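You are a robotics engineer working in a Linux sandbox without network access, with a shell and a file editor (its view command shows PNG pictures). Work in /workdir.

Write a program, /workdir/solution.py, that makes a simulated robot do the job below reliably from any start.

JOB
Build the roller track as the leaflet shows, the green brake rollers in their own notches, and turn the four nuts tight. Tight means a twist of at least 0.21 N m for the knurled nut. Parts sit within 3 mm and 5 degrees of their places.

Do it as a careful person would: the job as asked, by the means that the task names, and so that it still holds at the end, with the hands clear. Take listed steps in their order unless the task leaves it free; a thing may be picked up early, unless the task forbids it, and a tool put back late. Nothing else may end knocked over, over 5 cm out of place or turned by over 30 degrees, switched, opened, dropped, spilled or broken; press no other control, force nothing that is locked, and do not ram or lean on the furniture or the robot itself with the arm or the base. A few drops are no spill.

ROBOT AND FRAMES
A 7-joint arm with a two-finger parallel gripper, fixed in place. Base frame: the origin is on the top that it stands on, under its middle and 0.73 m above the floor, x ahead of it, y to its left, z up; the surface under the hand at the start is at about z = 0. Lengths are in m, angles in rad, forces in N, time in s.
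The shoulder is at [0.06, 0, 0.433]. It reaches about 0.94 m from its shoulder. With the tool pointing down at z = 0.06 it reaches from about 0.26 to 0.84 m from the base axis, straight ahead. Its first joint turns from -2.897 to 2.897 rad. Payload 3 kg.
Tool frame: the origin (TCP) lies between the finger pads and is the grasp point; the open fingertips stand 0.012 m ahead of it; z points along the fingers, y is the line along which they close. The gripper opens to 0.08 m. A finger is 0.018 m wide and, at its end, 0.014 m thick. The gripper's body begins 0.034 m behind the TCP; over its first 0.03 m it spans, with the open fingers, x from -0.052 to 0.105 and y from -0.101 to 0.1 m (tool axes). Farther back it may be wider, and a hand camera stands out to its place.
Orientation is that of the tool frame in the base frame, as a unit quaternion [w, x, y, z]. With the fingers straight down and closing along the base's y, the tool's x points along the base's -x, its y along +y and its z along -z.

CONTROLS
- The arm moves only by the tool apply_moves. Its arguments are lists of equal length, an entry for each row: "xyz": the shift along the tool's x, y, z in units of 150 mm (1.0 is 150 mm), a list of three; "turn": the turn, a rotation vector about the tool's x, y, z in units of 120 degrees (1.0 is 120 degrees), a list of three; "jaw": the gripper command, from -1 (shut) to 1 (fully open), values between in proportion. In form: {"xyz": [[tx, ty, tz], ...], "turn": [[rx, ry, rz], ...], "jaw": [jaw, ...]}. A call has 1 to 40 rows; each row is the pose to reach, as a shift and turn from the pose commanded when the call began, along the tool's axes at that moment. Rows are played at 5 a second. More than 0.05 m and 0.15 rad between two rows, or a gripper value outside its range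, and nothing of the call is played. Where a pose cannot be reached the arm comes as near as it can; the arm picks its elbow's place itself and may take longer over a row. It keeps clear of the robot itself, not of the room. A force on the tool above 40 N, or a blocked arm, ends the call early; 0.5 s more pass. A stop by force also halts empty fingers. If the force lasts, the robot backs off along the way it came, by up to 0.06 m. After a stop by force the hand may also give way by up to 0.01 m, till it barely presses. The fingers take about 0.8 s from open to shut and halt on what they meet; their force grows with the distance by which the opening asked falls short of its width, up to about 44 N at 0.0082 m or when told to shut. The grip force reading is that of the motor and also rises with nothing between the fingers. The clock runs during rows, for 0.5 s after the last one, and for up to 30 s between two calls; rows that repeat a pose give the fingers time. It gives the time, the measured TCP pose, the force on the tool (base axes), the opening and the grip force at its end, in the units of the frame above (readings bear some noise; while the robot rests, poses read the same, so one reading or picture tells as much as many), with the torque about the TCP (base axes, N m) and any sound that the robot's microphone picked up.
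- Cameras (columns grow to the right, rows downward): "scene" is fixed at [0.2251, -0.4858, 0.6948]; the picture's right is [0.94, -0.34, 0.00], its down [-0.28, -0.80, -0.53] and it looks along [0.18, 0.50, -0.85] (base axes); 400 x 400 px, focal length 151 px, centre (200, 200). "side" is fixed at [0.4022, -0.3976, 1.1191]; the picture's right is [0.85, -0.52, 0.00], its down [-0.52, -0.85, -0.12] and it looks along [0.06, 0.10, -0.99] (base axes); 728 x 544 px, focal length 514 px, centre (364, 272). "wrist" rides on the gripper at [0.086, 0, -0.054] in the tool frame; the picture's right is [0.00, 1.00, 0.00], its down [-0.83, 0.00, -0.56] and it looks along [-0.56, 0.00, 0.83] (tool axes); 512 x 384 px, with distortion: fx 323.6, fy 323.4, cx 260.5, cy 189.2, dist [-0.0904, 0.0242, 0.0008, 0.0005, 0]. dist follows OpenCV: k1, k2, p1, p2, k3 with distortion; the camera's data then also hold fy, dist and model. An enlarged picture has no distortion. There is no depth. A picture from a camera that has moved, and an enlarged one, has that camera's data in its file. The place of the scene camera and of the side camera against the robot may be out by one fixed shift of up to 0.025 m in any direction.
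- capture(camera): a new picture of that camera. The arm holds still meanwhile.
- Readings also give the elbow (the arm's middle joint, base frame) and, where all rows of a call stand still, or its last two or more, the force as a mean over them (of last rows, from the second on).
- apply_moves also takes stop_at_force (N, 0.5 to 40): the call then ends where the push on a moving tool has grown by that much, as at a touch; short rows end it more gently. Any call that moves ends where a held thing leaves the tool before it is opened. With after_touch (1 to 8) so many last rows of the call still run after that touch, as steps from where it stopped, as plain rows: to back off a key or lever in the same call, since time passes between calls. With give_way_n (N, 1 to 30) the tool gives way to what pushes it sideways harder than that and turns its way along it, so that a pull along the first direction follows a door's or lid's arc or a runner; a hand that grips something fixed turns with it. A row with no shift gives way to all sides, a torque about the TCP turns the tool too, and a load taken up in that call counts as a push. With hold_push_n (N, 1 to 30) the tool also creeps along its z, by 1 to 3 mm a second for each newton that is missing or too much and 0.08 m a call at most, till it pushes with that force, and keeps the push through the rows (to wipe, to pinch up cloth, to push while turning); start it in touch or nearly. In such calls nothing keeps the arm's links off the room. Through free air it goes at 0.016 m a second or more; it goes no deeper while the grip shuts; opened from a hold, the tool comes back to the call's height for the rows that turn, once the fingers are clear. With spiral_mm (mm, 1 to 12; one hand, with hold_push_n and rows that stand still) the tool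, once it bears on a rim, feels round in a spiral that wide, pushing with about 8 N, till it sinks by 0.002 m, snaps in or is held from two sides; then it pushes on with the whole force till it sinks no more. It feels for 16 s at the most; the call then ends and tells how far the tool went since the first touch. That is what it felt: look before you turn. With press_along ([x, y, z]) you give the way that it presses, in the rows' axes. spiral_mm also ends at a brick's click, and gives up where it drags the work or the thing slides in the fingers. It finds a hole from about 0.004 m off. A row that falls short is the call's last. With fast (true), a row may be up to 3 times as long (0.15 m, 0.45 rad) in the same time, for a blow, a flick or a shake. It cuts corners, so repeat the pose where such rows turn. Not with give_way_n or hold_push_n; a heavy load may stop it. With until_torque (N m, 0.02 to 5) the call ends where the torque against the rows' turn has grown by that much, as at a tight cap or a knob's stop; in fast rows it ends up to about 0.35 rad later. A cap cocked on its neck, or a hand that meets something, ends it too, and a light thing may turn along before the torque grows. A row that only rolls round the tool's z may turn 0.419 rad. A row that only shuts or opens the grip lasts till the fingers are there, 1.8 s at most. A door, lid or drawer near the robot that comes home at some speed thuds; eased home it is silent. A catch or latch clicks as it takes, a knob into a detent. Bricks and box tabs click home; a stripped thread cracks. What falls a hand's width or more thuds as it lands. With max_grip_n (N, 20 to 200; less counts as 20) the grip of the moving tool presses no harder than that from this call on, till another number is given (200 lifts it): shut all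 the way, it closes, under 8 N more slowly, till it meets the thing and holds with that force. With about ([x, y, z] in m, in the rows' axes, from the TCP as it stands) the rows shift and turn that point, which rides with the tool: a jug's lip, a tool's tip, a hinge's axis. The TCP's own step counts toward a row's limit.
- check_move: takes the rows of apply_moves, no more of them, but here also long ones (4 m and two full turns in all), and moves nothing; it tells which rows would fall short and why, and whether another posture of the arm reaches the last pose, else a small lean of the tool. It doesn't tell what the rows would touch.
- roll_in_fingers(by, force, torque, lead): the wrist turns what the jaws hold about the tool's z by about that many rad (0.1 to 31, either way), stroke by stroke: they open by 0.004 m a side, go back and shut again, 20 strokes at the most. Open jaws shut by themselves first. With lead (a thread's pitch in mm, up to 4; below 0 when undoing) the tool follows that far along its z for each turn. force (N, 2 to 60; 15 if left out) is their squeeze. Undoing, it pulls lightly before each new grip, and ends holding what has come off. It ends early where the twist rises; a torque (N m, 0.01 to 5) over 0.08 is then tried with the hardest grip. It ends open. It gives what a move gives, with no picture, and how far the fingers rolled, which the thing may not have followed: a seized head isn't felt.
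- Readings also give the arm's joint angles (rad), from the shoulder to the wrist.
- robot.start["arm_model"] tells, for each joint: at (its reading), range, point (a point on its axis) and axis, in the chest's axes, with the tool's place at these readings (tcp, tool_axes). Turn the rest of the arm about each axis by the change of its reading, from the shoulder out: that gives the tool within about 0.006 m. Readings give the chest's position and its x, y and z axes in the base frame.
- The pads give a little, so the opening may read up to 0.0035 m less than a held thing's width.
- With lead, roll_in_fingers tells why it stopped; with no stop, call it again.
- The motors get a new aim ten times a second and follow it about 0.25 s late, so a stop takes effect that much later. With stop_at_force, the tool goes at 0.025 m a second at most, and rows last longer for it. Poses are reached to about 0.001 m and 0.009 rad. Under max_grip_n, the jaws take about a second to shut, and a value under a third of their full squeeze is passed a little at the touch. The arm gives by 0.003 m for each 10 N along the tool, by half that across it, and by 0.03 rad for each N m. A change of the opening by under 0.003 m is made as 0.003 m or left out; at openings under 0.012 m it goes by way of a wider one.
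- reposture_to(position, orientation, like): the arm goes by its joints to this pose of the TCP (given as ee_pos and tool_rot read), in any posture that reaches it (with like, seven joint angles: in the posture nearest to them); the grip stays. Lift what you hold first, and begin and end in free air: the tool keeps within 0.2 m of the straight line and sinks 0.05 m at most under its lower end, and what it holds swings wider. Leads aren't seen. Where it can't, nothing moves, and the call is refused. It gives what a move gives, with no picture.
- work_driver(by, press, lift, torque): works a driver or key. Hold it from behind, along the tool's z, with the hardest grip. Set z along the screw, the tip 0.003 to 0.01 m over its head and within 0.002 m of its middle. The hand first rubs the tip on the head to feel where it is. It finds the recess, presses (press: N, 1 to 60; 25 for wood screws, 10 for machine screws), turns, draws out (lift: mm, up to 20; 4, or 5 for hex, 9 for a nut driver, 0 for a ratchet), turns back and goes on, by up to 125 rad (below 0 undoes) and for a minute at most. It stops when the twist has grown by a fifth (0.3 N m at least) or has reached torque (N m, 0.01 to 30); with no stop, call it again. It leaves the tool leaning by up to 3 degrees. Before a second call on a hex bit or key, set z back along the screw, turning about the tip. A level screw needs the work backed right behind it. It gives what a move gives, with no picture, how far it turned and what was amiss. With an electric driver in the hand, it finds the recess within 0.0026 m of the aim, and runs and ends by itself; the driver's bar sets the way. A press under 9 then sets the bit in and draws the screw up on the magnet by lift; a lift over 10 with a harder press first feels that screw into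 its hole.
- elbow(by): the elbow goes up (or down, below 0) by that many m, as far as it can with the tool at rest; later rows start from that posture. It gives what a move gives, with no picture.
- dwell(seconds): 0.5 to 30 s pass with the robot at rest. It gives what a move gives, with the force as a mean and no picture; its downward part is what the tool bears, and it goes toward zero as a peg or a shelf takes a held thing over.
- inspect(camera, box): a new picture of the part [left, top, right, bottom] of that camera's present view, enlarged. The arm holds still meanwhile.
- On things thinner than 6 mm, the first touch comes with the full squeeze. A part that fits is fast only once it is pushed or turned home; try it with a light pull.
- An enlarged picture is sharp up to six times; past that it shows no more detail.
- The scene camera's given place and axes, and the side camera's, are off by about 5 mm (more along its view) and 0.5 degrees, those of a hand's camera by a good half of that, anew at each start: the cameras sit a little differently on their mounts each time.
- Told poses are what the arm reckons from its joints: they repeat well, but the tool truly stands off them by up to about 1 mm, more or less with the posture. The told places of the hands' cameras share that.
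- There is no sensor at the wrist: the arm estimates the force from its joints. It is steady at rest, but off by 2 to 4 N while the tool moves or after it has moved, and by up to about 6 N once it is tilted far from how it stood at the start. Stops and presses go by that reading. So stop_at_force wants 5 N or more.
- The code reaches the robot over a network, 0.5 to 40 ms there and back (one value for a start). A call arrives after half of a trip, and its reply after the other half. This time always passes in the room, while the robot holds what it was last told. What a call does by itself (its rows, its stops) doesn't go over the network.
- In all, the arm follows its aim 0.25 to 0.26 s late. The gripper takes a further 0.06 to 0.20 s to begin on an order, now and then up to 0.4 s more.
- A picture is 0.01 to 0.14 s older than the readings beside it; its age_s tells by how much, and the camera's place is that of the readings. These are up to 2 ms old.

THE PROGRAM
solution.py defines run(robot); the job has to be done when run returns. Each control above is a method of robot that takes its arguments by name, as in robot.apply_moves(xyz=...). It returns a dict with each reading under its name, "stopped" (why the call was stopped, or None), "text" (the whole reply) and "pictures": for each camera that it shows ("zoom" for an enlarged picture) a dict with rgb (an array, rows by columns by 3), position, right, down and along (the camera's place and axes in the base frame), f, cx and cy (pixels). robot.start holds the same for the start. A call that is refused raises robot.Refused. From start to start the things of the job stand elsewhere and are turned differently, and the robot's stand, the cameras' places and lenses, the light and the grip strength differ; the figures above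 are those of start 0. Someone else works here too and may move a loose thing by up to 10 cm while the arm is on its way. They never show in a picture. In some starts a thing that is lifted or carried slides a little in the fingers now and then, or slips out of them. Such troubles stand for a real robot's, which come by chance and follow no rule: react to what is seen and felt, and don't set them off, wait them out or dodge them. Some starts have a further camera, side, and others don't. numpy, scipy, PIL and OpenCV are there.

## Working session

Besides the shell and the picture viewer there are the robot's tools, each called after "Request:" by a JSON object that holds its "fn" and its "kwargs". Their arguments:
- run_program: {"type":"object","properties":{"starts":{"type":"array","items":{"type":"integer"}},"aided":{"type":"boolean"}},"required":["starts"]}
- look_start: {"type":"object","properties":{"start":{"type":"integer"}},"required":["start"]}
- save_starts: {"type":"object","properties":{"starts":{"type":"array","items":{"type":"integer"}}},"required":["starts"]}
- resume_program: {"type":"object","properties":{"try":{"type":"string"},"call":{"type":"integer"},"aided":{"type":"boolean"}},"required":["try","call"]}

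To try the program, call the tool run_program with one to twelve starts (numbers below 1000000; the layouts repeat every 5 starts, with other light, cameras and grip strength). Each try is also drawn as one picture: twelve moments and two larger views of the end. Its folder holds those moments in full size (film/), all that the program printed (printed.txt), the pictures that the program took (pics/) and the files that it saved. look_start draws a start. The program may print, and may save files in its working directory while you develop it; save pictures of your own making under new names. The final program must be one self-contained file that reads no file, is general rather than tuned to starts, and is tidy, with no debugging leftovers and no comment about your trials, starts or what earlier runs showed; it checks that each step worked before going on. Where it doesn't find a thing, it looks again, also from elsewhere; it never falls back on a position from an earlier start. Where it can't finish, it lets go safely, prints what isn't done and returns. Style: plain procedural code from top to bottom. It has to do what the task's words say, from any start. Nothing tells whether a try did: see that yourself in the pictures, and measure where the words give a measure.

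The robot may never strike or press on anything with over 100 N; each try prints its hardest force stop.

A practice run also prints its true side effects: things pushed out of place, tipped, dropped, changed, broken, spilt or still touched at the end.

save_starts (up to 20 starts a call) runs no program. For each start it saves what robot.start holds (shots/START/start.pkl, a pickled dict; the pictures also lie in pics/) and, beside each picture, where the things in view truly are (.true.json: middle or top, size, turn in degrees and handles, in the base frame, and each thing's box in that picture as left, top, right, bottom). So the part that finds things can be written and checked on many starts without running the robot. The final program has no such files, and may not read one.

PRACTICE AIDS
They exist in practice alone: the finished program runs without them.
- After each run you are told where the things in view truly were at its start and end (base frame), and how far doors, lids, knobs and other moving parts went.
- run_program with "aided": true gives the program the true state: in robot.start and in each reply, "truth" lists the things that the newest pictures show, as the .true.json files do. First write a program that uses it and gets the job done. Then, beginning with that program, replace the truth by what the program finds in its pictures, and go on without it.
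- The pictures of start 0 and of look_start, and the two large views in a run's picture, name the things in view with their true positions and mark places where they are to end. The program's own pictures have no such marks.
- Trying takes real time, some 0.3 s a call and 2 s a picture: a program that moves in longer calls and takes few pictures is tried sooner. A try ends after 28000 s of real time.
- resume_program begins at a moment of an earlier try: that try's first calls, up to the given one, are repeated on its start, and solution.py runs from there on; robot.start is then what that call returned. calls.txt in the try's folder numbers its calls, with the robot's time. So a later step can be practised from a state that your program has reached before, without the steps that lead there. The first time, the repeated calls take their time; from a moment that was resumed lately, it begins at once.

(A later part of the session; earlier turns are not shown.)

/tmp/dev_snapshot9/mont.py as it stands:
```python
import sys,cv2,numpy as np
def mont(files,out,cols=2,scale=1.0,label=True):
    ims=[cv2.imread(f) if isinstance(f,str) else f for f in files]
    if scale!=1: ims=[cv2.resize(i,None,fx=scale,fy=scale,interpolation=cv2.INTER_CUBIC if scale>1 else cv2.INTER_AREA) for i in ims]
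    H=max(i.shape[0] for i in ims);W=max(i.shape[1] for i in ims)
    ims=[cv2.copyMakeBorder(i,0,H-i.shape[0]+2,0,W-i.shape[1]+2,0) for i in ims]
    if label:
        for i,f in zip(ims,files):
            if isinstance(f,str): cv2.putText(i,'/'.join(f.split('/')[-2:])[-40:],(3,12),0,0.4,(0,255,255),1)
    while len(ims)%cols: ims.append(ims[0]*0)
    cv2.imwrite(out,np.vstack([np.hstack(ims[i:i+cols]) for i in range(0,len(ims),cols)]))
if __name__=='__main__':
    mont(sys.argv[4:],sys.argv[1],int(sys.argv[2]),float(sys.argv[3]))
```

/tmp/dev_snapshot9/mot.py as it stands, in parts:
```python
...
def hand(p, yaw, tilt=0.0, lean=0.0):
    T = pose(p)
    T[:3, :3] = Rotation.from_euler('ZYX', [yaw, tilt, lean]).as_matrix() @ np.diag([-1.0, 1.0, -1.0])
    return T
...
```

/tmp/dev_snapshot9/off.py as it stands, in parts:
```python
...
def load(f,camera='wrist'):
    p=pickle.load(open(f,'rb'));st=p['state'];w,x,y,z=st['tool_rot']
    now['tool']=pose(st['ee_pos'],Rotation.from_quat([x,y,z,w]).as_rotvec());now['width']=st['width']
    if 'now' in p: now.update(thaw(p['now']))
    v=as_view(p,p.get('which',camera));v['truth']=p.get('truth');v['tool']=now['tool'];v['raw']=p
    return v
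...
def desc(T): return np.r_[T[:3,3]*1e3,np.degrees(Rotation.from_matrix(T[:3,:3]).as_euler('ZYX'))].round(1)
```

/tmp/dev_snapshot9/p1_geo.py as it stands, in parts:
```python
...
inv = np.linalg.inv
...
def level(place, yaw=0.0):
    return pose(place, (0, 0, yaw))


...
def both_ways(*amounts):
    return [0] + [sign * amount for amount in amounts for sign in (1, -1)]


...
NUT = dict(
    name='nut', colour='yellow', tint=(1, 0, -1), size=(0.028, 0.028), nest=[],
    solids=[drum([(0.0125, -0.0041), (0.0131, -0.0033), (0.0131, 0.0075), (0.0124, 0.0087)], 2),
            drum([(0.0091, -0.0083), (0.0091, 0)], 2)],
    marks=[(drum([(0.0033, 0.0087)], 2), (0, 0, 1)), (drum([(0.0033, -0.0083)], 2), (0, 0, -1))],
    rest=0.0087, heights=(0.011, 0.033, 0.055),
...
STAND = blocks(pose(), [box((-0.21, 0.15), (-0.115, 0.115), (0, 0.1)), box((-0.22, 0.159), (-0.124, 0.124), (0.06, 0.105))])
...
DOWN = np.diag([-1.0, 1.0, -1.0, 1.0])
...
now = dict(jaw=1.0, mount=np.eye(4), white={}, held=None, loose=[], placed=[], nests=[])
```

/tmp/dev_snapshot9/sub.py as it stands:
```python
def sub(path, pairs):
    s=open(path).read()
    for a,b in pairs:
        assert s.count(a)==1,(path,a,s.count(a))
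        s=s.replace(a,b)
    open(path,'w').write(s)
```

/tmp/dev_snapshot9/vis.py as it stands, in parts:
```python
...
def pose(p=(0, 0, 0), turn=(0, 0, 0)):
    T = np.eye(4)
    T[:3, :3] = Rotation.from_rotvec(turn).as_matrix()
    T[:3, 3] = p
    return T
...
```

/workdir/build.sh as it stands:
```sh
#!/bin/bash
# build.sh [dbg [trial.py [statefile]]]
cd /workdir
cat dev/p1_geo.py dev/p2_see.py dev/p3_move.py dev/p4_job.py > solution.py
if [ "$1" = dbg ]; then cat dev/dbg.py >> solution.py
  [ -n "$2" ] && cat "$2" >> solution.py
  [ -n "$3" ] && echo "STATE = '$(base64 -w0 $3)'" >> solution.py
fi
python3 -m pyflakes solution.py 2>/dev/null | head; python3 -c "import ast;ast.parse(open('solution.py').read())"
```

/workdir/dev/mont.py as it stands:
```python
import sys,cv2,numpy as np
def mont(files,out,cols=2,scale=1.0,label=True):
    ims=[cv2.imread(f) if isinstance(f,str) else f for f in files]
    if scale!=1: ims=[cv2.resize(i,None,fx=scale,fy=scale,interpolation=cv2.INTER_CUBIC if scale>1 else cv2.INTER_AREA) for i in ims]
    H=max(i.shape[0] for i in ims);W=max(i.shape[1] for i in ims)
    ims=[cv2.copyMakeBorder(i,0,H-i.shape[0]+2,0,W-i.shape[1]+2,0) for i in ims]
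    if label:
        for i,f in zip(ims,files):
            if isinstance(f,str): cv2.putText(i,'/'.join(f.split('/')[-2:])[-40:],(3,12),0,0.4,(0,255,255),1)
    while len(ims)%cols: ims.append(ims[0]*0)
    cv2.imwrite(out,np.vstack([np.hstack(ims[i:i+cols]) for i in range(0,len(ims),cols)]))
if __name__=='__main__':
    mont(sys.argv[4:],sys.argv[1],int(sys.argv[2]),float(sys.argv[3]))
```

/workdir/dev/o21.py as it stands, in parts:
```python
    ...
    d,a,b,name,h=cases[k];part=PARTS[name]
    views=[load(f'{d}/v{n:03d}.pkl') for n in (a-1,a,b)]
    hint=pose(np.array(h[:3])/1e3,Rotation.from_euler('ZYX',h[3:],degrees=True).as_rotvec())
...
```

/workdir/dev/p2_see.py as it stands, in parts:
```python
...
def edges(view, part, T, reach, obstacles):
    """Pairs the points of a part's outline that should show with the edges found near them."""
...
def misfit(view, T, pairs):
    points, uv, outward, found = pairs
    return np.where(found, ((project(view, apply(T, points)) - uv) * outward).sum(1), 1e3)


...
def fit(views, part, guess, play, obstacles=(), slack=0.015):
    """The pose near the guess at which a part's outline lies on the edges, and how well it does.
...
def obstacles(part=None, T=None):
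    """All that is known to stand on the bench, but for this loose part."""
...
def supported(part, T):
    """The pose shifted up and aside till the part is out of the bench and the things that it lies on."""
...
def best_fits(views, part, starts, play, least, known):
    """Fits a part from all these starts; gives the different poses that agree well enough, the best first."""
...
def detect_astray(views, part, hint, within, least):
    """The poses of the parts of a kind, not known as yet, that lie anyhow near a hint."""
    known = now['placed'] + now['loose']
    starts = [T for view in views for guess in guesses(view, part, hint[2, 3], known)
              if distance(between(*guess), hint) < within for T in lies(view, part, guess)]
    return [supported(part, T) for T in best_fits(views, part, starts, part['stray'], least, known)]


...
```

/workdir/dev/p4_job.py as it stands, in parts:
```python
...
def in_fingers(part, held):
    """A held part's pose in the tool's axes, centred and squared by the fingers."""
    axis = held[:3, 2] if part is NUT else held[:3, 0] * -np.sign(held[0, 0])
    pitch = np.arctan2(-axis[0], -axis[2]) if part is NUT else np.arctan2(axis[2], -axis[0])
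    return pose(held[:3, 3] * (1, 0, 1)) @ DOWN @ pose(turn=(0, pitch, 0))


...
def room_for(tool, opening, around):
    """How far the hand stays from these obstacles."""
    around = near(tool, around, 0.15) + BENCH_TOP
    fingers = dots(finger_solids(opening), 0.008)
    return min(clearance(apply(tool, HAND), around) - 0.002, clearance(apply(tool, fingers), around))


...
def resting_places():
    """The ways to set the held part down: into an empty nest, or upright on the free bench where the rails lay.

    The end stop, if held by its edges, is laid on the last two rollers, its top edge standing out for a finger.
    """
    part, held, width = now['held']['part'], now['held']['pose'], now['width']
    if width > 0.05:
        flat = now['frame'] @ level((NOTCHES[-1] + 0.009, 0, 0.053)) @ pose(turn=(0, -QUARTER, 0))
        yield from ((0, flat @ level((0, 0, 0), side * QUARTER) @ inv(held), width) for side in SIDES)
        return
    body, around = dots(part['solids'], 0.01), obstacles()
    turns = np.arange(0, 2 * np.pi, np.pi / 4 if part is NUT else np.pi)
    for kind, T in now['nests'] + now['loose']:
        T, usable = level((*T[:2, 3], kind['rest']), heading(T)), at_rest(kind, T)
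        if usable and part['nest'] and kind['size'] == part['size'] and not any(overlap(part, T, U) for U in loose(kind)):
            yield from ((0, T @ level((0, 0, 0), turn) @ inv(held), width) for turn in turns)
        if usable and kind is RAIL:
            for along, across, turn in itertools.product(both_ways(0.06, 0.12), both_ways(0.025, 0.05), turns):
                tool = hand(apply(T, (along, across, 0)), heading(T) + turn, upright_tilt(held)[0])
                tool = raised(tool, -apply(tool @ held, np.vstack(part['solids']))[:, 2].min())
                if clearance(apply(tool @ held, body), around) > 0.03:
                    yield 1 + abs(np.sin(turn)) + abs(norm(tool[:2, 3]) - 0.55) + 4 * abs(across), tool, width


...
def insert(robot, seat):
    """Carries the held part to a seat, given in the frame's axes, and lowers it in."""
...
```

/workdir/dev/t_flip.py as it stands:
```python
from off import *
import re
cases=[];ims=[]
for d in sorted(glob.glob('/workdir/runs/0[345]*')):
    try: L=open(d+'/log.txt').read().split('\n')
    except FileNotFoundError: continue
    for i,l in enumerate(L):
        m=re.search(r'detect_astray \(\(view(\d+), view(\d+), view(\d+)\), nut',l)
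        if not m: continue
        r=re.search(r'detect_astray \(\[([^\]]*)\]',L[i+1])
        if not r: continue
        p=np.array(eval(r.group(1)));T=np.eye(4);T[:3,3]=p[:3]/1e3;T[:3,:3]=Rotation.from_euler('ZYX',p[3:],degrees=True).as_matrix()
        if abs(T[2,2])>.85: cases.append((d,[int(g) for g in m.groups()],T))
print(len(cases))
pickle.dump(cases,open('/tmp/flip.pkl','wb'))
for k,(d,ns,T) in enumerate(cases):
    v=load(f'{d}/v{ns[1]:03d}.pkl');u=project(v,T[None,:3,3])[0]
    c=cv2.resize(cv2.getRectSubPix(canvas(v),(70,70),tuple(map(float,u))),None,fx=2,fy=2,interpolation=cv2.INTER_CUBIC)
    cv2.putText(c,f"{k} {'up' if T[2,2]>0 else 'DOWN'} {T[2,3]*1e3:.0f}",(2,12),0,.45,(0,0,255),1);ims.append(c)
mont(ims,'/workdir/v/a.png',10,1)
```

Request:
{"fn": "run_program", "kwargs": {"starts": [1,2,3], "aided": true}}

```text
start 1: the program ran to its end; ended at 282 s after 161 calls; force stops 0; side effects: none; picture: runs/051_start1/film.png
truly, at the start (base frame, m): steel roller middle [0.213, -0.208, 0.026], turned 0.0 degrees; steel roller middle [0.783, -0.208, 0.026], turned 0.0 degrees; steel roller middle [0.121, -0.208, 0.026], turned 0.0 degrees; green brake roller middle [0.829, -0.208, 0.026], turned 0.0 degrees; steel roller middle [0.737, -0.208, 0.026], turned 0.0 degrees; steel roller middle [0.075, -0.208, 0.026], turned 0.0 degrees; green brake roller middle [0.875, -0.208, 0.026], turned 0.0 degrees; steel roller middle [0.167, -0.208, 0.026], turned 0.0 degrees; end stop middle [-0.045, -0.25, 0.038], turned 0.0 degrees; guide rail middle [0.377, -0.415, 0.009], turned 1.0 degrees; guide rail middle [0.644, -0.357, 0.009], turned 5.0 degrees; knurled nut middle [0.155, -0.348, 0.009], turned -115.0 degrees; knurled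 nut middle [0.067, -0.37, 0.009], turned -63.0 degrees; knurled nut middle [0.021, -0.286, 0.009], turned -83.0 degrees; knurled nut middle [-0.002, -0.151, 0.009], turned -66.0 degrees; track leaflet middle [0.419, 0.027, 0.133], turned -5.0 degrees
truly, at the end (base frame, m): 
found [381.7, -358.0, 13.8, 89.3, 88.8, 177.8] [0.382, -0.358, 0.013] 90
60 DROP nut [0.3809, -0.3452, 0.0527]
found [380.0, -354.3, 13.6, 91.2, 89.5, -179.7] [0.38, -0.355, 0.013] 90
found [377.6, -356.9, 8.5, -83.1, -0.9, -179.6] [0.377, -0.357, 0.009] 180
again [377.5, -356.7, 7.9, -78.6, -0.8, -179.1]
again [377.1, -356.7, 8.5, -109.7, 0.1, 177.6]
again [377.7, -357.2, 9.2, -75.9, -2.2, 179.3]
found [315.4, -358.8, 13.5, 94.2, 88.8, -178.7] [0.315, -0.359, 0.013] 90
ValueError: min() iterable argument is empty
clock 282.4 calls 161 views 46 real 347 j5 (1.646, 144)

start 2: the program ran to its end; ended at 122 s after 71 calls; force stops 0; side effects: none; picture: runs/051_start2/film.png
truly, at the start (base frame, m): steel roller middle [0.213, -0.208, 0.026], turned 0.0 degrees; steel roller middle [0.783, -0.208, 0.026], turned 0.0 degrees; steel roller middle [0.121, -0.208, 0.026], turned 0.0 degrees; green brake roller middle [0.829, -0.208, 0.026], turned 0.0 degrees; steel roller middle [0.737, -0.208, 0.026], turned 0.0 degrees; steel roller middle [0.075, -0.208, 0.026], turned 0.0 degrees; green brake roller middle [0.875, -0.208, 0.026], turned 0.0 degrees; steel roller middle [0.167, -0.208, 0.026], turned 0.0 degrees; end stop middle [-0.045, -0.25, 0.038], turned 0.0 degrees; guide rail middle [0.256, -0.392, 0.009], turned 13.0 degrees; guide rail middle [0.726, -0.342, 0.009], turned -2.0 degrees; knurled nut middle [0.018, -0.32, 0.009], turned -85.0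 degrees; knurled nut middle [0.015, -0.374, 0.009], turned -110.0 degrees; knurled nut middle [0.015, -0.255, 0.009], turned -73.0 degrees; knurled nut middle [0.011, -0.156, 0.009], turned -111.0 degrees; track leaflet middle [0.572, 0.057, 0.133], turned -5.0 degrees
truly, at the end (base frame, m): 
found [179.4, -348.3, 13.3, 101.5, 88.9, 177.9] [0.18, -0.349, 0.013] 90
ValueError: min() iterable argument is empty
clock 121.7 calls 71 views 21 real 160 j5 (0.908, 50)

start 3: the program ran to its end; ended at 411 s after 225 calls; force stops 0; side effects: none; picture: runs/051_start3/film.png
truly, at the start (base frame, m): steel roller middle [0.213, -0.208, 0.026], turned 0.0 degrees; steel roller middle [0.783, -0.208, 0.026], turned 0.0 degrees; steel roller middle [0.121, -0.208, 0.026], turned 0.0 degrees; green brake roller middle [0.829, -0.208, 0.026], turned 0.0 degrees; steel roller middle [0.737, -0.208, 0.026], turned 0.0 degrees; steel roller middle [0.075, -0.208, 0.026], turned 0.0 degrees; green brake roller middle [0.875, -0.208, 0.026], turned 0.0 degrees; steel roller middle [0.167, -0.208, 0.026], turned 0.0 degrees; end stop middle [-0.045, -0.25, 0.038], turned 0.0 degrees; guide rail middle [0.254, -0.381, 0.009], turned 9.0 degrees; guide rail middle [0.689, -0.389, 0.009], turned 13.0 degrees; knurled nut middle [0.02, -0.406, 0.009], turned -85.0 degrees; knurled nut middle [-0.005, -0.29, 0.009], turned -92.0 degrees; knurled nut middle [0.023, -0.207, 0.009], turned -111.0 degrees; knurled nut middle [0.009, -0.142, 0.009], turned -52.0 degrees; track leaflet middle [0.399, 0.074, 0.133], turned 8.0 degrees
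truly, at the end (base frame, m): steel roller middle [0.213, -0.208, 0.026], turned 0.0 degrees; steel roller middle [0.783, -0.208, 0.026], turned 0.0 degrees; steel roller middle [0.121, -0.208, 0.026], turned 0.0 degrees; green brake roller middle [0.829, -0.208, 0.026], turned 0.0 degrees; steel roller middle [0.737, -0.208, 0.026], turned 0.0 degrees; steel roller middle [0.075, -0.208, 0.026], turned 0.0 degrees; green brake roller middle [0.875, -0.208, 0.026], turned 0.0 degrees; steel roller middle [0.167, -0.208, 0.026], turned 0.0 degrees; end stop middle [-0.045, -0.25, 0.038], turned 0.0 degrees; guide rail middle [0.254, -0.381, 0.009], turned 9.0 degrees; guide rail middle [0.689, -0.389, 0.009], turned 13.0 degrees; knurled nut middle [0.559, -0.36, 0.009], turned -100.0 degrees; knurled nut middle [0.126, -0.344, 0.013], turned 9.0 degrees; knurled nut middle [0.023, -0.207, 0.009], turned -111.0 degrees; knurled nut middle [0.009, -0.142, 0.009], turned -52.0 degrees
found [559.1, -360.4, 13.7, 104.7, 88.9, -179.0] [0.559, -0.361, 0.013] 90
found [558.3, -359.2, 8.4, -173.5, -0.3, -179.4] [0.559, -0.36, 0.009] 180
again [558.2, -359.1, 8.7, -81.5, 0.0, -180.0]
again [558.3, -359.0, 8.5, -173.6, -1.1, 178.6]
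again [558.3, -359.3, 8.8, -82.6, -2.3, 179.1]
found [-8.5, -289.5, 9.0, 72.4, -1.5, 0.3] [-0.008, -0.29, 0.009] 0
found [-11.8, -288.9, 9.2, 40.4, -1.7, 1.3] [-0.012, -0.29, 0.009] 0
found [612.9, -332.0, 8.8, 139.0, -1.1, -1.3] [0.613, -0.333, 0.009] 0
168 DROP nut [0.5721, -0.3479, 0.106]
found [588.4, -333.5, 9.9, 34.9, -2.3, 3.7] [0.589, -0.334, 0.009] 0
found [126.1, -343.0, 13.5, 100.4, 89.4, -179.8] [0.126, -0.344, 0.013] 90
again [126.1, -343.2, 13.5, 117.8, 88.6, -163.1]
again [126.1, -343.4, 14.4, 99.9, 88.8, -179.4]
again [126.0, -343.3, 13.4, 100.3, 88.6, -179.5]
clock 411.2 calls 225 views 65 real 524 j5 (0.937, 140)
```

```bash
cd /workdir; ./lg 051_start2 50 71 150 | grep -v "view [0-9]\|detect_astray ((" | head -60
```

```text
[ 50 93.3] . apply 25 [177.3,-343.6,56.4,-76.3,-8.3,-0.2] w 0.0799 F [0.7,0.7,-0.7] M 0.1 q [-1.7,0.7,0.6,2.6,0.9,-0.5,-0.8] 
[ 51 93.3] fit ((view14,view15,view16,view17),nut,[179.4,-348.3,13.3,101.5,88.9,177.9]) -> ([179.4,-348.4,13.4,-58.9,89.8,16.7],0.8692)
[ 52 94.6] . apply 1 [177.4,-343.2,56.2,-76.3,-8.3,-0.2] w 0.04 F [0.5,0.6,-1.3] M 0.07
[ 53 95.4] . apply 1 [178.5,-343.5,50.6,-76.3,-9.0,-0.1] w 0.04 F [0.6,2.3,-0.4] M 0.12
[ 54 96.1] . apply 1 [177.8,-344.3,50.5,-76.3,-8.3,-0.2] w 0.04 F [-0.1,1.7,-1.3] M 0.08
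[ 55 98.2] . apply 8 s9 [180.2,-348.7,21.2,-76.3,-8.6,0.2] w 0.04 F [0.7,0.1,-1.2] M -0.1 q [-1.6,0.9,0.5,2.6,0.8,-0.5,-0.7] 
[ 56 99.3] . apply 1 [180.1,-348.6,21.3,-76.3,-8.6,0.2] w 0.0254 F [0.8,0.1,-0.8] M -0.11
[ 57 100.2] . apply 2 [179.0,-345.7,52.6,-76.4,-8.6,0.2] w 0.0254 F [1.0,1.1,-3.0] M 0.0
[ 57 100.2] <- pick True
[ 57 100.2] set_down ()
[ 58 100.2] handiest [184.3,-355.8,18.5,-77.0,45.8,0.0] 0.0294
[ 59 104.4] . apply 13 [184.6,-355.7,34.4,-76.9,45.7,-0.1] w 0.0254 F [0.1,4.5,-3.4] M 0.2 q [-0.8,0.9,-0.4,2.1,0.5,1.1,-0.3] 
[ 60 106.9] . apply 10 s9 [184.5,-356.1,20.4,-76.9,45.6,-0.1] w 0.0254 F [-0.2,3.8,-1.2] M 0.15 q [-0.8,0.9,-0.4,2.0,0.5,1.1,-0.3] stopped in row 10: 
[ 61 107.8] . apply 1 [184.5,-356.1,20.4,-76.9,45.6,-0.1] w 0.0373 F [-0.1,4.3,-1.7] M 0.16
[ 62 108.9] . apply 3 [189.9,-377.1,41.7,-77.0,45.7,-0.2] w 0.0373 F [-0.5,5.0,0.0] M -0.03
[ 63 110.1] . apply 1 [189.8,-377.0,41.4,-77.0,45.7,-0.2] w 0.0799 F [-0.4,4.9,0.1] M -0.01
[ 63 110.1] <- set_down [183.0,-349.7,16.1,103.2,36.0,-179.9]
[ 63 110.1] search (,nut,[183.0,-349.7,16.1,103.2,36.0,-179.9])
[ 64 116.0] . apply 27 [182.1,-429.4,222.1,89.5,0.2,0.1] w 0.0799 F [0.9,2.1,-1.1] M -0.03 q [-1.3,0.1,0.0,2.6,-0.0,0.4,-2.8] 
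[ 65 116.0] <- detect_astray ([185.0,-355.3,9.6,-89.3,-1.9,179.3])
[ 65 116.0] examine (,nut,[185.0,-355.3,9.6,-89.3,-1.9,179.3])
[ 66 119.0] . apply 7 [243.1,-326.9,136.2,89.8,-0.3,0.0] w 0.0799 F [0.0,1.2,0.4] M 0.13 q [-1.1,0.3,0.0,2.8,-0.1,0.1,-2.6] 
[ 68 120.4] . apply 4 [185.5,-328.6,135.4,89.8,0.2,-0.3] w 0.0799 F [0.3,1.5,0.3] M 0.02
[ 70 121.7] . apply 4 [126.5,-327.8,135.1,90.0,0.0,0.3] w 0.0799 F [2.9,1.9,-1.2] M 0.16
[ 71 121.7] <- detect_astray ([185.2,-354.8,8.7,-82.6,0.2,179.3])
[ 71 121.7] <- examine ([185.2,-354.8,8.7,-82.6,0.2,179.3],(view19,view20,view21))
[ 71 121.7] <- search ([185.2,-354.8,8.7,-82.6,0.2,179.3],(view19,view20,view21))
```

```bash
cd /workdir; ./lg 051_start3 100 150 150 | grep "pick\|handiest\|TOUCH\|fit\|drag" | head -30
```

```text
[ 100 183.6] <- pick True
[ 100 183.6] handiest False None
[ 113 202.0] pick (,nut,[-8.5,-289.5,9.0,72.4,-1.5,0.3],(view34,view35,view36))
[ 114 202.0] handiest [-8.5,-289.5,16.6,-11.0,-8.6,0.0] 0.032
[ 116 224.5] fit ((view34,view35,view36,view37),nut,[-8.5,-289.5,9.0,72.4,-1.5,0.3]) -> ([-8.5,-289.5,8.9,72.4,-1.5,0.4],0.7287)
[ 121 230.9] <- pick True
[ 121 230.9] handiest False None
[ 134 250.7] pick (,nut,[-11.8,-288.9,9.2,40.4,-1.7,1.3],(view39,view40,view41))
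[ 135 250.7] handiest [-8.1,-290.3,19.0,-20.9,40.1,0.0] 0.032
[ 137 267.0] fit ((view42),nut,[-11.8,-288.9,8.7,40.4,0.0,0.0]) -> ([-11.8,-289.6,8.7,40.4,0.0,0.0],0.7846)
[ 142 272.9] <- pick True
[ 143 272.9] handiest [618.9,-353.6,20.7,102.8,-28.6,0.0] 0.0375
```

```bash
cd /workdir; ./lg 051_start3 88 102 150 | grep -v "view [0-9]\|detect_astray ((" | tail -22; cd dev; python3 - <<'EOF'
from off import *
v=load('/workdir/runs/051_start3/v037.pkl')
T=level((-.0085,-.2895,.0089),0);tool=hand((-.0085,-.2895,.0166),np.radians(-11),-.15)
now['tool']=tool;now['width']=.026;now['held']=dict(part=NUT,pose=in_fingers(NUT,inv(tool)@T))
_t=upright_tilt
upright_tilt=lambda held:_t(held@pose(turn=(0,np.pi,0)))
print(upright_tilt(now['held']['pose']))
o=list(resting_places());print(len(o));A=obstacles()+STAND
for c,t,w in o[:6]: print(c,desc(t@DOWN),room_for(t,w+.004,A))
EOF
```

```text
[ 89 158.1] . apply 4 [500.7,-356.9,134.7,90.0,0.2,0.1] w 0.0797 F [1.2,-0.2,1.2] M -0.11
[ 90 158.1] <- detect_astray ([558.3,-359.3,8.8,-82.6,-2.3,179.1])
[ 90 158.1] <- examine ([558.3,-359.3,8.8,-82.6,-2.3,179.1],(view28,view29,view30))
[ 90 158.1] locate (,nut,[-4.6,-289.4,8.7,89.4,0.0,0.0])
[ 91 168.5] . apply 18 [-50.6,-275.5,134.0,89.7,-0.3,0.0] w 0.0797 F [-0.4,-1.2,0.3] M -0.06 q [-2.0,0.2,-0.1,3.0,-0.4,-0.0,-3.2] 
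[ 92 168.5] stock (view31,(nut)) nut [9,-141,9,81]; nut [23,-206,9,57]; nut [-5,-290,9,102]
[ 92 168.5] <- locate ([-4.8,-289.6,8.7,101.7,0.0,0.0],(view31))
[ 92 168.5] pick (,nut,[-4.8,-289.6,8.7,101.7,0.0,0.0],(view31))
[ 93 168.5] handiest [-4.8,-289.6,16.3,5.0,-8.6,0.0] 0.032
[ 94 177.6] . apply 14 [-9.5,-290.1,50.7,5.0,-8.8,-0.2] w 0.0797 F [0.2,0.7,2.6] M 0.1 q [-2.2,0.6,0.4,2.8,0.3,-0.2,-2.3] 
[ 95 177.6] fit ((view31,view32),nut,[-4.8,-289.6,8.7,101.7,0.0,0.0]) -> ([-4.8,-289.6,8.8,101.7,-0.8,-0.6],0.4287)
[ 96 178.9] . apply 1 [-9.5,-290.0,50.8,5.0,-8.8,-0.2] w 0.0322 F [0.3,0.7,2.3] M 0.08
[ 97 179.6] . apply 1 [-9.5,-290.0,45.9,5.0,-8.8,-0.2] w 0.0322 F [0.4,0.6,1.3] M 0.07
[ 98 181.7] . apply 8 s9 [-4.5,-289.6,16.4,5.0,-8.4,0.2] w 0.0322 F [-1.3,0.9,1.4] M 0.01 q [-2.2,0.7,0.3,2.8,0.3,-0.3,-2.3] 
[ 99 182.6] . apply 1 [-4.5,-289.6,16.4,5.0,-8.4,0.2] w 0.0274 F [-1.6,1.1,1.7] M -0.02
[ 100 183.6] . apply 2 [-7.4,-289.2,48.7,5.4,-8.3,0.1] w 0.0274 F [-0.4,0.9,-0.7] M 0.04
[ 100 183.6] <- pick True
[ 100 183.6] set_down ()
[ 100 183.6] handiest False None
[ 101 188.4] . apply 26 s9 [-8.2,-290.1,16.2,5.4,-8.3,0.1] w 0.0274 F [-0.4,-0.9,1.5] M 0.1 q [-2.2,0.7,0.3,2.8,0.3,-0.3,-2.3] stopped in row 18: TOUC
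[ 102 189.3] . apply 1 [-8.2,-290.1,16.1,5.4,-8.3,0.1] w 0.0374 F [-0.6,-1.2,1.1] M 0.1
(np.float64(0.8), np.float64(2.191592653589793))
0
```

```bash
cd /workdir/dev; python3 t_flip.py; cat > t_flip2.py <<'EOF'
from off import *
cases=pickle.load(open('/tmp/flip.pkl','rb'))
def soft(views,T):
    o=[]
    for v in views:
        r=misfit(v,T,edges(v,NUT,T,3,obstacles(NUT,T)));r=r-np.median(r[np.abs(r)<5]) if (np.abs(r)<5).any() else r
        o.append(np.mean(1/(1+(r/.6)**2)) if len(r) else 0)
    return np.mean(o)
for k,(d,ns,T) in enumerate(cases):
    views=[load(f'{d}/v{n:03d}.pkl') for n in ns]
    now['nests']=now.get('nests',[])
    res=[]
    for lie in NUT['lies'][:2]:
        best=None
        for dz in (0,.002,-.002):
            U,ag=fit(views,NUT,level(T[:3,3]+(0,0,dz))@lie,NUT['stray'],obstacles(NUT,T),.008)
            if best is None or ag>best[1]: best=(U,ag)
        U,ag=best
        res.append(f"{ag:.2f} soft {soft(views,U):.2f} z {U[2,3]*1e3:4.1f} tilt {np.degrees(np.arccos(abs(U[2,2]))):4.1f}")
    print(k,d[-11:],'up  ' if T[2,2]>0 else 'DOWN',' | '.join(res))
EOF
python3 t_flip2.py
```

```text
42
0 /042_start3 up   0.91 soft 0.69 z  8.9 tilt  3.4 | 0.79 soft 0.55 z 11.8 tilt  9.3
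1 /042_start3 up   0.96 soft 0.69 z  9.1 tilt  2.0 | 0.84 soft 0.57 z 12.5 tilt  9.8
2 /042_start3 up   1.00 soft 0.74 z  8.7 tilt  0.5 | 0.93 soft 0.59 z 12.3 tilt 12.6
3 /042_start3 DOWN 0.79 soft 0.50 z  8.2 tilt  9.3 | 0.98 soft 0.72 z 12.0 tilt 16.3
4 /042_start3 up   0.90 soft 0.68 z  9.0 tilt  2.2 | 0.81 soft 0.53 z 12.2 tilt  9.0
5 /042_start3 up   0.95 soft 0.71 z  9.1 tilt  4.4 | 0.81 soft 0.53 z 12.1 tilt  9.4
6 /042_start3 up   0.87 soft 0.65 z  8.8 tilt  2.0 | 0.76 soft 0.52 z 11.9 tilt  7.7
7 /042_start4 up   0.93 soft 0.73 z  9.0 tilt  2.9 | 0.87 soft 0.57 z 11.9 tilt  9.0
8 /042_start4 up   0.94 soft 0.67 z 14.0 tilt  0.8 | 0.81 soft 0.53 z 17.3 tilt  9.2
9 /042_start4 up   0.94 soft 0.69 z  8.9 tilt  2.3 | 0.82 soft 0.54 z 12.1 tilt  8.1
10 /042_start4 up   0.92 soft 0.71 z  9.1 tilt  4.3 | 0.83 soft 0.58 z 12.1 tilt  9.3
11 /042_start4 up   0.87 soft 0.72 z  8.9 tilt  4.1 | 0.84 soft 0.58 z 11.7 tilt  8.9
12 /049_start3 up   0.92 soft 0.69 z  9.1 tilt  1.3 | 0.78 soft 0.53 z 12.3 tilt  7.9
13 050_start37 up   0.87 soft 0.69 z  8.4 tilt  3.3 | 0.79 soft 0.56 z 11.3 tilt  9.0
14 050_start38 up   0.94 soft 0.69 z  8.9 tilt  3.4 | 0.82 soft 0.53 z 11.9 tilt  9.4
15 050_start40 up   0.86 soft 0.66 z  8.6 tilt  1.9 | 0.77 soft 0.56 z 11.6 tilt  7.9
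16 050_start40 up   0.90 soft 0.69 z  8.6 tilt  1.9 | 0.75 soft 0.57 z 11.0 tilt  9.4
17 050_start40 up   0.86 soft 0.69 z  8.7 tilt  1.8 | 0.78 soft 0.58 z 11.5 tilt  8.4
18 050_start41 up   0.92 soft 0.72 z  9.0 tilt  2.5 | 0.82 soft 0.56 z 11.8 tilt  8.3
19 050_start41 up   0.90 soft 0.71 z  8.5 tilt  2.6 | 0.75 soft 0.60 z 11.0 tilt  9.0
20 050_start41 up   0.99 soft 0.78 z  9.1 tilt  0.4 | 0.92 soft 0.54 z 12.4 tilt 13.3
21 050_start41 up   0.98 soft 0.76 z  8.7 tilt  0.5 | 0.92 soft 0.58 z 11.8 tilt 13.2
22 050_start41 up   0.92 soft 0.73 z  8.6 tilt  1.9 | 0.78 soft 0.56 z 11.6 tilt  9.1
23 050_start42 up   0.92 soft 0.69 z  8.6 tilt  2.9 | 0.83 soft 0.59 z 11.7 tilt  8.5
24 050_start43 up   0.93 soft 0.67 z  8.8 tilt  0.9 | 0.84 soft 0.54 z 12.0 tilt  7.6
25 050_start44 up   0.91 soft 0.73 z  8.7 tilt  4.5 | 0.77 soft 0.54 z 11.6 tilt  8.6
26 050_start46 DOWN 0.94 soft 0.71 z  8.2 tilt  3.3 | 0.86 soft 0.57 z 11.0 tilt  9.1
27 050_start46 up   0.90 soft 0.71 z  9.2 tilt  1.7 | 0.77 soft 0.56 z 11.7 tilt  9.0
28 /051_start1 DOWN 0.78 soft 0.52 z  5.5 tilt 10.3 | 0.93 soft 0.72 z  8.5 tilt  1.0
29 /051_start1 DOWN 0.76 soft 0.47 z  4.4 tilt 13.4 | 0.94 soft 0.66 z  7.9 tilt  1.5
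30 /051_start1 DOWN 0.64 soft 0.50 z  6.8 tilt  9.4 | 0.85 soft 0.68 z  8.5 tilt  2.1
31 /051_start1 DOWN 0.82 soft 0.48 z  6.1 tilt 17.2 | 0.96 soft 0.70 z  9.2 tilt  2.4
32 /051_start1 DOWN 0.76 soft 0.48 z  5.1 tilt 12.0 | 0.89 soft 0.70 z  8.4 tilt  0.8
33 /051_start2 DOWN 0.79 soft 0.50 z  5.0 tilt 12.5 | 0.92 soft 0.65 z  8.6 tilt  0.8
34 /051_start3 DOWN 0.79 soft 0.52 z  5.4 tilt 11.4 | 0.93 soft 0.72 z  8.4 tilt  0.8
35 /051_start3 DOWN 0.87 soft 0.51 z  5.3 tilt 10.6 | 0.98 soft 0.67 z  8.7 tilt  0.3
36 /051_start3 DOWN 0.69 soft 0.51 z  6.8 tilt  4.7 | 0.90 soft 0.68 z  8.5 tilt  1.9
37 /051_start3 DOWN 0.78 soft 0.50 z  5.7 tilt 17.1 | 0.94 soft 0.63 z  8.9 tilt  2.5
38 /051_start3 up   0.90 soft 0.70 z  8.9 tilt  1.1 | 0.82 soft 0.54 z 12.4 tilt  8.2
39 /051_start3 up   0.97 soft 0.71 z  9.3 tilt  2.1 | 0.82 soft 0.54 z 12.4 tilt 10.1
40 /051_start3 up   0.90 soft 0.71 z  8.7 tilt  2.7 | 0.73 soft 0.53 z 11.7 tilt  8.1
41 /051_start3 up   0.85 soft 0.74 z  9.4 tilt  4.2 | 0.76 soft 0.56 z 12.4 tilt  9.4
```

View /workdir/v/a.png

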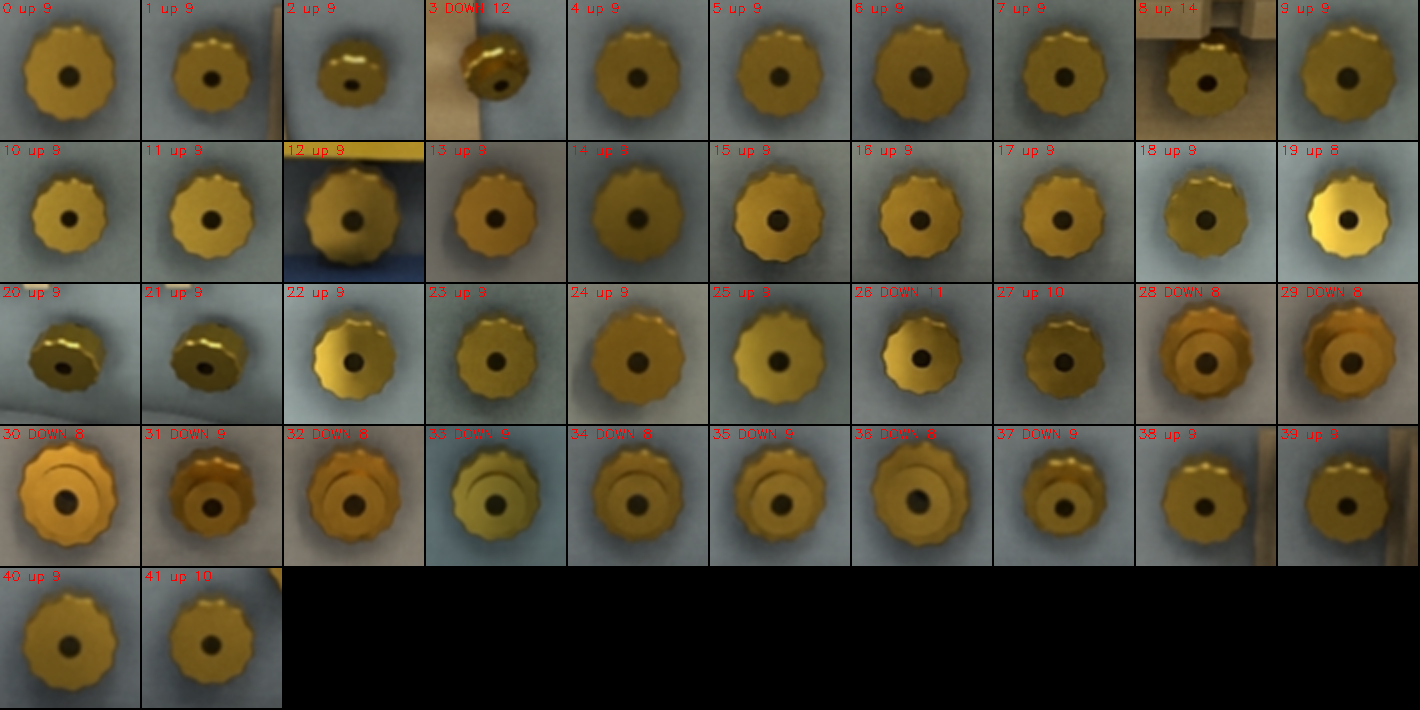

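```bash
cd /workdir/dev; cat > /tmp/p.py <<'EOF'
import sys; sys.path.insert(0,'/workdir/dev')
from sub import sub
sub('/workdir/dev/p2_see.py',[
("""    return [supported(part, T) for T in best_fits(views, part, starts, part['stray'], least, known)]
""","""    found = best_fits(views, part, starts, part['stray'], least, known)
    if part is NUT:  # from above it looks much the same either way up, so both ways get a close start
        starts = found + [level(T[:3, 3]) @ lie for T in found for lie in part['lies']]
        found = best_fits(views, part, starts, part['stray'], least, known)
    return [supported(part, T) for T in found]
"""),])
sub('/workdir/dev/p4_job.py',[("both_ways(0.06, 0.12), both_ways(0.025, 0.05), turns","both_ways(0.06, 0.12), both_ways(0.03, 0.06), turns")])
EOF
python3 /tmp/p.py; cat > t_flip3.py <<'EOF'
from off import *
cases=pickle.load(open('/tmp/flip.pkl','rb'));o=[]
for k,(d,ns,T) in enumerate(cases):
    views=[load(f'{d}/v{n:03d}.pkl') for n in ns]
    for z in (.01,.026):
        F=detect_astray(views,NUT,level((*T[:2,3],z)),.057,.45)
        o.append(f"{k}:{'-' if not F else 'u' if F[0][2,2]>0 else 'D'}")
print(' '.join(o))
EOF
time python3 t_flip3.py
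```

```text
Still running in the background as job /tmp/bash_jobs.1000/9004807af614 (pid 10789).
```

```bash
cd /workdir; ./lg 050_start41 410 462 150 | grep "pick\|handiest\|TOUCH\|fit\|drag\|<- s\|set_down" | head -40; ./lg 050_start41 722 752 170 | grep "pick\|handiest\|TOUCH\|fit\|drag\|<- s\|set_down\|short\|check" | head -40; ./lg 050_start38 27 32 170 | grep -v "apply"
```

```text
[ 410 566.8] <- search ([244.6,-222.6,14.2,137.0,84.3,6.6],(view64,view65,view66))
[ 410 566.8] pick (,nut,[244.6,-222.6,14.2,137.0,84.3,6.6],(view64,view65,view66))
[ 411 566.8] handiest [244.6,-222.6,21.2,-49.7,0.0,0.0] 0.035
[ 413 577.9] fit ((view64,view65,view66,view67),nut,[244.6,-222.6,14.2,137.0,84.3,6.6]) -> ([244.8,-222.5,14.3,138.8,85.5,8.8],0.885)
[ 419 584.9] <- pick True
[ 419 584.9] set_down ()
[ 420 584.9] handiest [377.1,-414.6,16.9,1.4,45.8,0.0] 0.0385
[ 425 594.2] . apply 10 s9 [377.9,-415.6,16.9,1.7,45.8,0.5] w 0.0265 F [3.3,2.3,1.8] q [-0.3,1.1,-0.5,1.7,-0.0,1.1,-0.7] stopped in row 10: TOUCH
[ 428 597.7] <- set_down [373.2,-415.7,12.2,1.1,-39.6,0.4]
[ 436 607.6] <- search ([371.3,-416.7,11.9,-153.7,45.8,10.8],(view69,view70,view71))
[ 436 607.6] pick (,nut,[371.3,-416.7,11.9,-153.7,45.8,10.8],(view69,view70,view71))
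[ 437 607.6] handiest [371.3,-416.7,18.9,11.4,0.0,0.0] 0.04
[ 439 621.1] fit ((view69,view70,view71,view72),nut,[371.3,-416.7,11.9,-153.7,45.8,10.8]) -> ([371.3,-416.9,11.9,-154.4,43.4,11.9],0.9531)
[ 445 628.2] <- pick True
[ 445 628.2] set_down ()
[ 446 628.2] handiest [377.1,-414.6,13.4,1.4,44.4,0.0] 0.0375
[ 449 635.0] . apply 10 s9 [377.4,-415.0,15.0,1.3,44.2,-0.2] w 0.0255 F [1.7,1.3,3.2] q [-0.2,1.2,-0.6,1.7,0.1,1.0,-0.8] stopped in row 10: TOUCH
[ 452 638.5] <- set_down [372.7,-415.1,9.9,1.4,-0.2,-0.2]
[ 460 648.5] <- search ([373.3,-415.1,9.2,93.4,-1.7,-0.2],(view74,view75,view76))
[ 460 648.5] pick (,nut,[373.3,-415.1,9.2,93.4,-1.7,-0.2],(view74,view75,view76))
[ 461 648.5] handiest [373.3,-415.1,16.2,67.2,0.0,0.0] 0.04
[ 722 1231.1] handiest [-2.7,-154.6,17.7,90.0,-28.6,0.0] 0.04
[ 724 1234.4] fit ((view100),nut,[-2.7,-150.6,8.7,60.9,0.0,0.0]) -> ([-2.7,-150.7,8.7,60.9,0.0,0.0],0.9286)
[ 730 1241.5] <- pick False
[ 739 1250.6] <- search ([-53.3,-149.0,9.2,89.8,0.3,0.3],(view102,view103,view104))
[ 739 1250.6] pick (,nut,[-53.3,-149.0,9.2,89.8,0.3,0.3],(view102,view103,view104))
[ 740 1250.6] check 9 would fall short: row 9 (row 9: the arm would meet the robot's body; short by 0.012 m and 0.0 rad; no clear posture reaches the last pose from here;
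[ 741 1250.6] handiest [-55.2,-156.8,18.2,76.4,-28.6,0.0] 0.04
[ 743 1263.8] fit ((view105),nut,[-53.3,-149.0,8.7,89.8,0.0,0.0]) -> ([-53.3,-148.2,8.7,89.8,0.0,0.0],0.9149)
[ 750 1271.0] <- pick False
[ 27 40.7] view 14 wrist
[ 27 40.7] stock (view14,(steel roller,green roller,end stop,rail,nut)) steel [784,-203,24,90]; steel [737,-207,25,88]; green [830,-205,25,90]; green [876,-208,26,90]; ra
[ 27 40.7] <- survey None
[ 27 40.7] install (,steel roller,[133.7,0.0,36.0,90.0,0.0,0.0])
[ 27 40.7] locate (,steel roller,[737.4,-207.2,25.3,88.5,0.0,-0.0])
[ 29 49.7] view 15 wrist
[ 29 49.7] stock (view15,(steel roller)) steel [214,-206,25,90]; steel [167,-207,26,90]; steel [122,-208,27,90]; steel [76,-207,26,90]; steel [783,-206,25,90]; steel [737
[ 29 49.7] <- locate ([736.8,-205.7,21.5,89.8,-0.3,0.0],(view15))
[ 29 49.7] pick (,steel roller,[736.8,-205.7,21.5,89.8,-0.3,0.0],(view15))
[ 30 49.7] handiest [736.8,-205.7,29.5,89.8,-0.3,0.0] 0.033
[ 32 52.6] view 16 wrist
[ 32 52.6] fit ((view16),steel roller,[736.8,-205.7,26.0,89.8,0.0,0.0]) -> ([737.6,-205.9,26.0,90.0,0.0,0.0],0.5569)
[ 32 52.6] <- pick False
[ 32 52.6] search (,steel roller,[736.8,-205.7,21.5,89.8,-0.3,0.0])
```

```bash
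cd /workdir; ./lg 050_start41 724 731 150 | grep apply;  ./lg 050_start41 741 768 150 | grep "apply\|handi" | grep -v "apply [4-7] "; cat /tmp/bash_jobs.1000/9004807af614/stdout; ps aux | grep t_flip | head -2
```

```text
[ 725 1235.7] . apply 1 [-2.5,-172.1,49.2,89.9,-28.7,-0.4] w 0.0395 F [3.0,0.9,1.1]
[ 726 1236.4] . apply 1 [-2.8,-168.7,43.7,89.8,-28.7,0.2] w 0.0395 F [3.8,1.3,1.0]
[ 727 1238.5] . apply 8 s9 [-3.2,-155.0,18.2,90.2,-28.6,0.2] w 0.0395 F [1.6,-0.3,1.4] q [-1.9,0.7,-0.1,2.8,-0.9,0.2,-2.7] 
[ 728 1239.7] . apply 1 [-3.2,-155.0,18.2,90.2,-28.6,0.2] w 0.0 F [1.6,-0.3,1.4]
[ 729 1240.8] . apply 1 [-3.2,-155.0,18.1,90.2,-28.6,0.2] w 0.04 F [1.6,-0.3,1.4]
[ 730 1241.5] . apply 1 [-2.3,-172.0,49.3,90.3,-28.6,0.2] w 0.04 F [2.6,1.1,1.2]
[ 731 1242.7] . apply 1 [-2.5,-171.9,49.1,90.2,-28.6,0.2] w 0.08 F [2.4,1.3,1.5]
[ 741 1250.6] handiest [-55.2,-156.8,18.2,76.4,-28.6,0.0] 0.04
[ 742 1263.8] . apply 8 [-59.3,-173.7,48.1,76.0,-28.7,0.5] w 0.08 F [1.9,1.0,3.2] q [-2.2,0.5,-0.0,2.8,-0.6,0.3,-2.9] 
[ 744 1265.0] . apply 1 [-59.3,-173.4,48.7,76.0,-28.7,0.4] w 0.04 F [1.7,0.3,1.4]
[ 745 1265.7] . apply 1 [-59.4,-170.1,43.9,76.0,-28.7,0.4] w 0.04 F [1.5,-1.0,0.8]
[ 746 1266.5] . apply 1 [-58.4,-170.0,44.0,76.9,-28.7,-0.2] w 0.04 F [1.4,-1.1,0.6]
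[ 747 1267.2] . apply 1 [-58.4,-170.0,44.0,76.9,-28.7,-0.2] w 0.04 F [1.5,-1.1,0.7]
[ 748 1267.9] . apply 1 [-58.3,-170.1,44.0,76.0,-28.7,0.4] w 0.04 F [1.5,-0.2,1.0]
[ 749 1270.1] . apply 8 s9 [-55.6,-158.4,21.5,76.3,-28.4,-0.1] w 0.04 F [1.8,-0.2,-0.3] q [-2.1,0.6,-0.1,2.8,-0.7,0.2,-2.9] 
[ 750 1271.0] . apply 1 [-60.1,-174.1,52.8,76.3,-28.4,-0.1] w 0.04 F [1.7,0.1,-0.6]
[ 751 1272.1] . apply 1 [-60.1,-174.1,52.8,76.3,-28.4,-0.1] w 0.08 F [1.7,0.3,-0.6]
[ 752 1274.2] . apply 8 [-81.6,-285.5,222.1,89.7,-0.2,0.0] w 0.08 F [0.5,2.0,1.0] q [-2.2,-0.2,0.2,3.0,0.1,0.4,-3.7] 
[ 761 1279.8] handiest [-53.8,-152.2,18.1,75.4,-34.4,0.0] 0.04
[ 762 1290.5] . apply 8 [-59.0,-170.6,46.7,75.8,-34.6,-0.1] w 0.08 F [2.9,0.2,2.8] q [-2.2,0.6,0.0,2.7,-0.5,0.5,-3.0] 
[ 764 1291.7] . apply 1 [-59.6,-170.9,46.4,75.9,-34.3,-0.1] w 0.04 F [2.8,1.1,2.9]
[ 765 1292.4] . apply 1 [-59.4,-168.9,43.6,75.0,-34.3,0.5] w 0.04 F [2.7,0.7,2.2]
[ 766 1293.2] . apply 1 [-59.5,-168.8,42.3,75.4,-34.5,-0.1] w 0.04 F [2.0,0.8,2.0]
[ 767 1295.3] . apply 8 s9 [-54.5,-152.5,18.1,75.4,-34.5,-0.1] w 0.04 F [2.0,-0.6,0.7] q [-2.2,0.7,-0.0,2.7,-0.6,0.4,-2.9] 
[ 768 1296.4] . apply 1 [-54.4,-153.0,18.1,75.4,-34.5,-0.1] w 0.027 F [1.8,-1.0,1.7]
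agent    10857  0.0  0.0   4320  2636 ?        S    07:37   0:00 grep t_flip
```

```bash
cd /workdir; cat /tmp/bash_jobs.1000/9004807af614/stdout; ./build.sh dbg
```

```text
0:u 0:u 1:u 1:u 2:u 2:u 3:D 3:D 4:u 4:u 5:u 5:u 6:u 6:u 7:u 7:u 8:u 8:u 9:u 9:u 10:u 10:u 11:u 11:u 12:u 12:u 13:u 13:u 14:u 14:u 15:u 15:u 16:u 16:u 17:u 17:u 18:u 18:u 19:u 19:u 20:u 20:u 21:u 21:u 22:u 22:u 23:u 23:u 24:u 24:u 25:u 25:u 26:u 26:u 27:u 27:u 28:D 28:D 29:D 29:D 30:D 30:D 31:D 31:D 32:D 32:D 33:D 33:D 34:D 34:D 35:D 35:D 36:D 36:D 37:D 37:D 38:u 38:u 39:u 39:u 40:u 40:u 41:u 41:u
```

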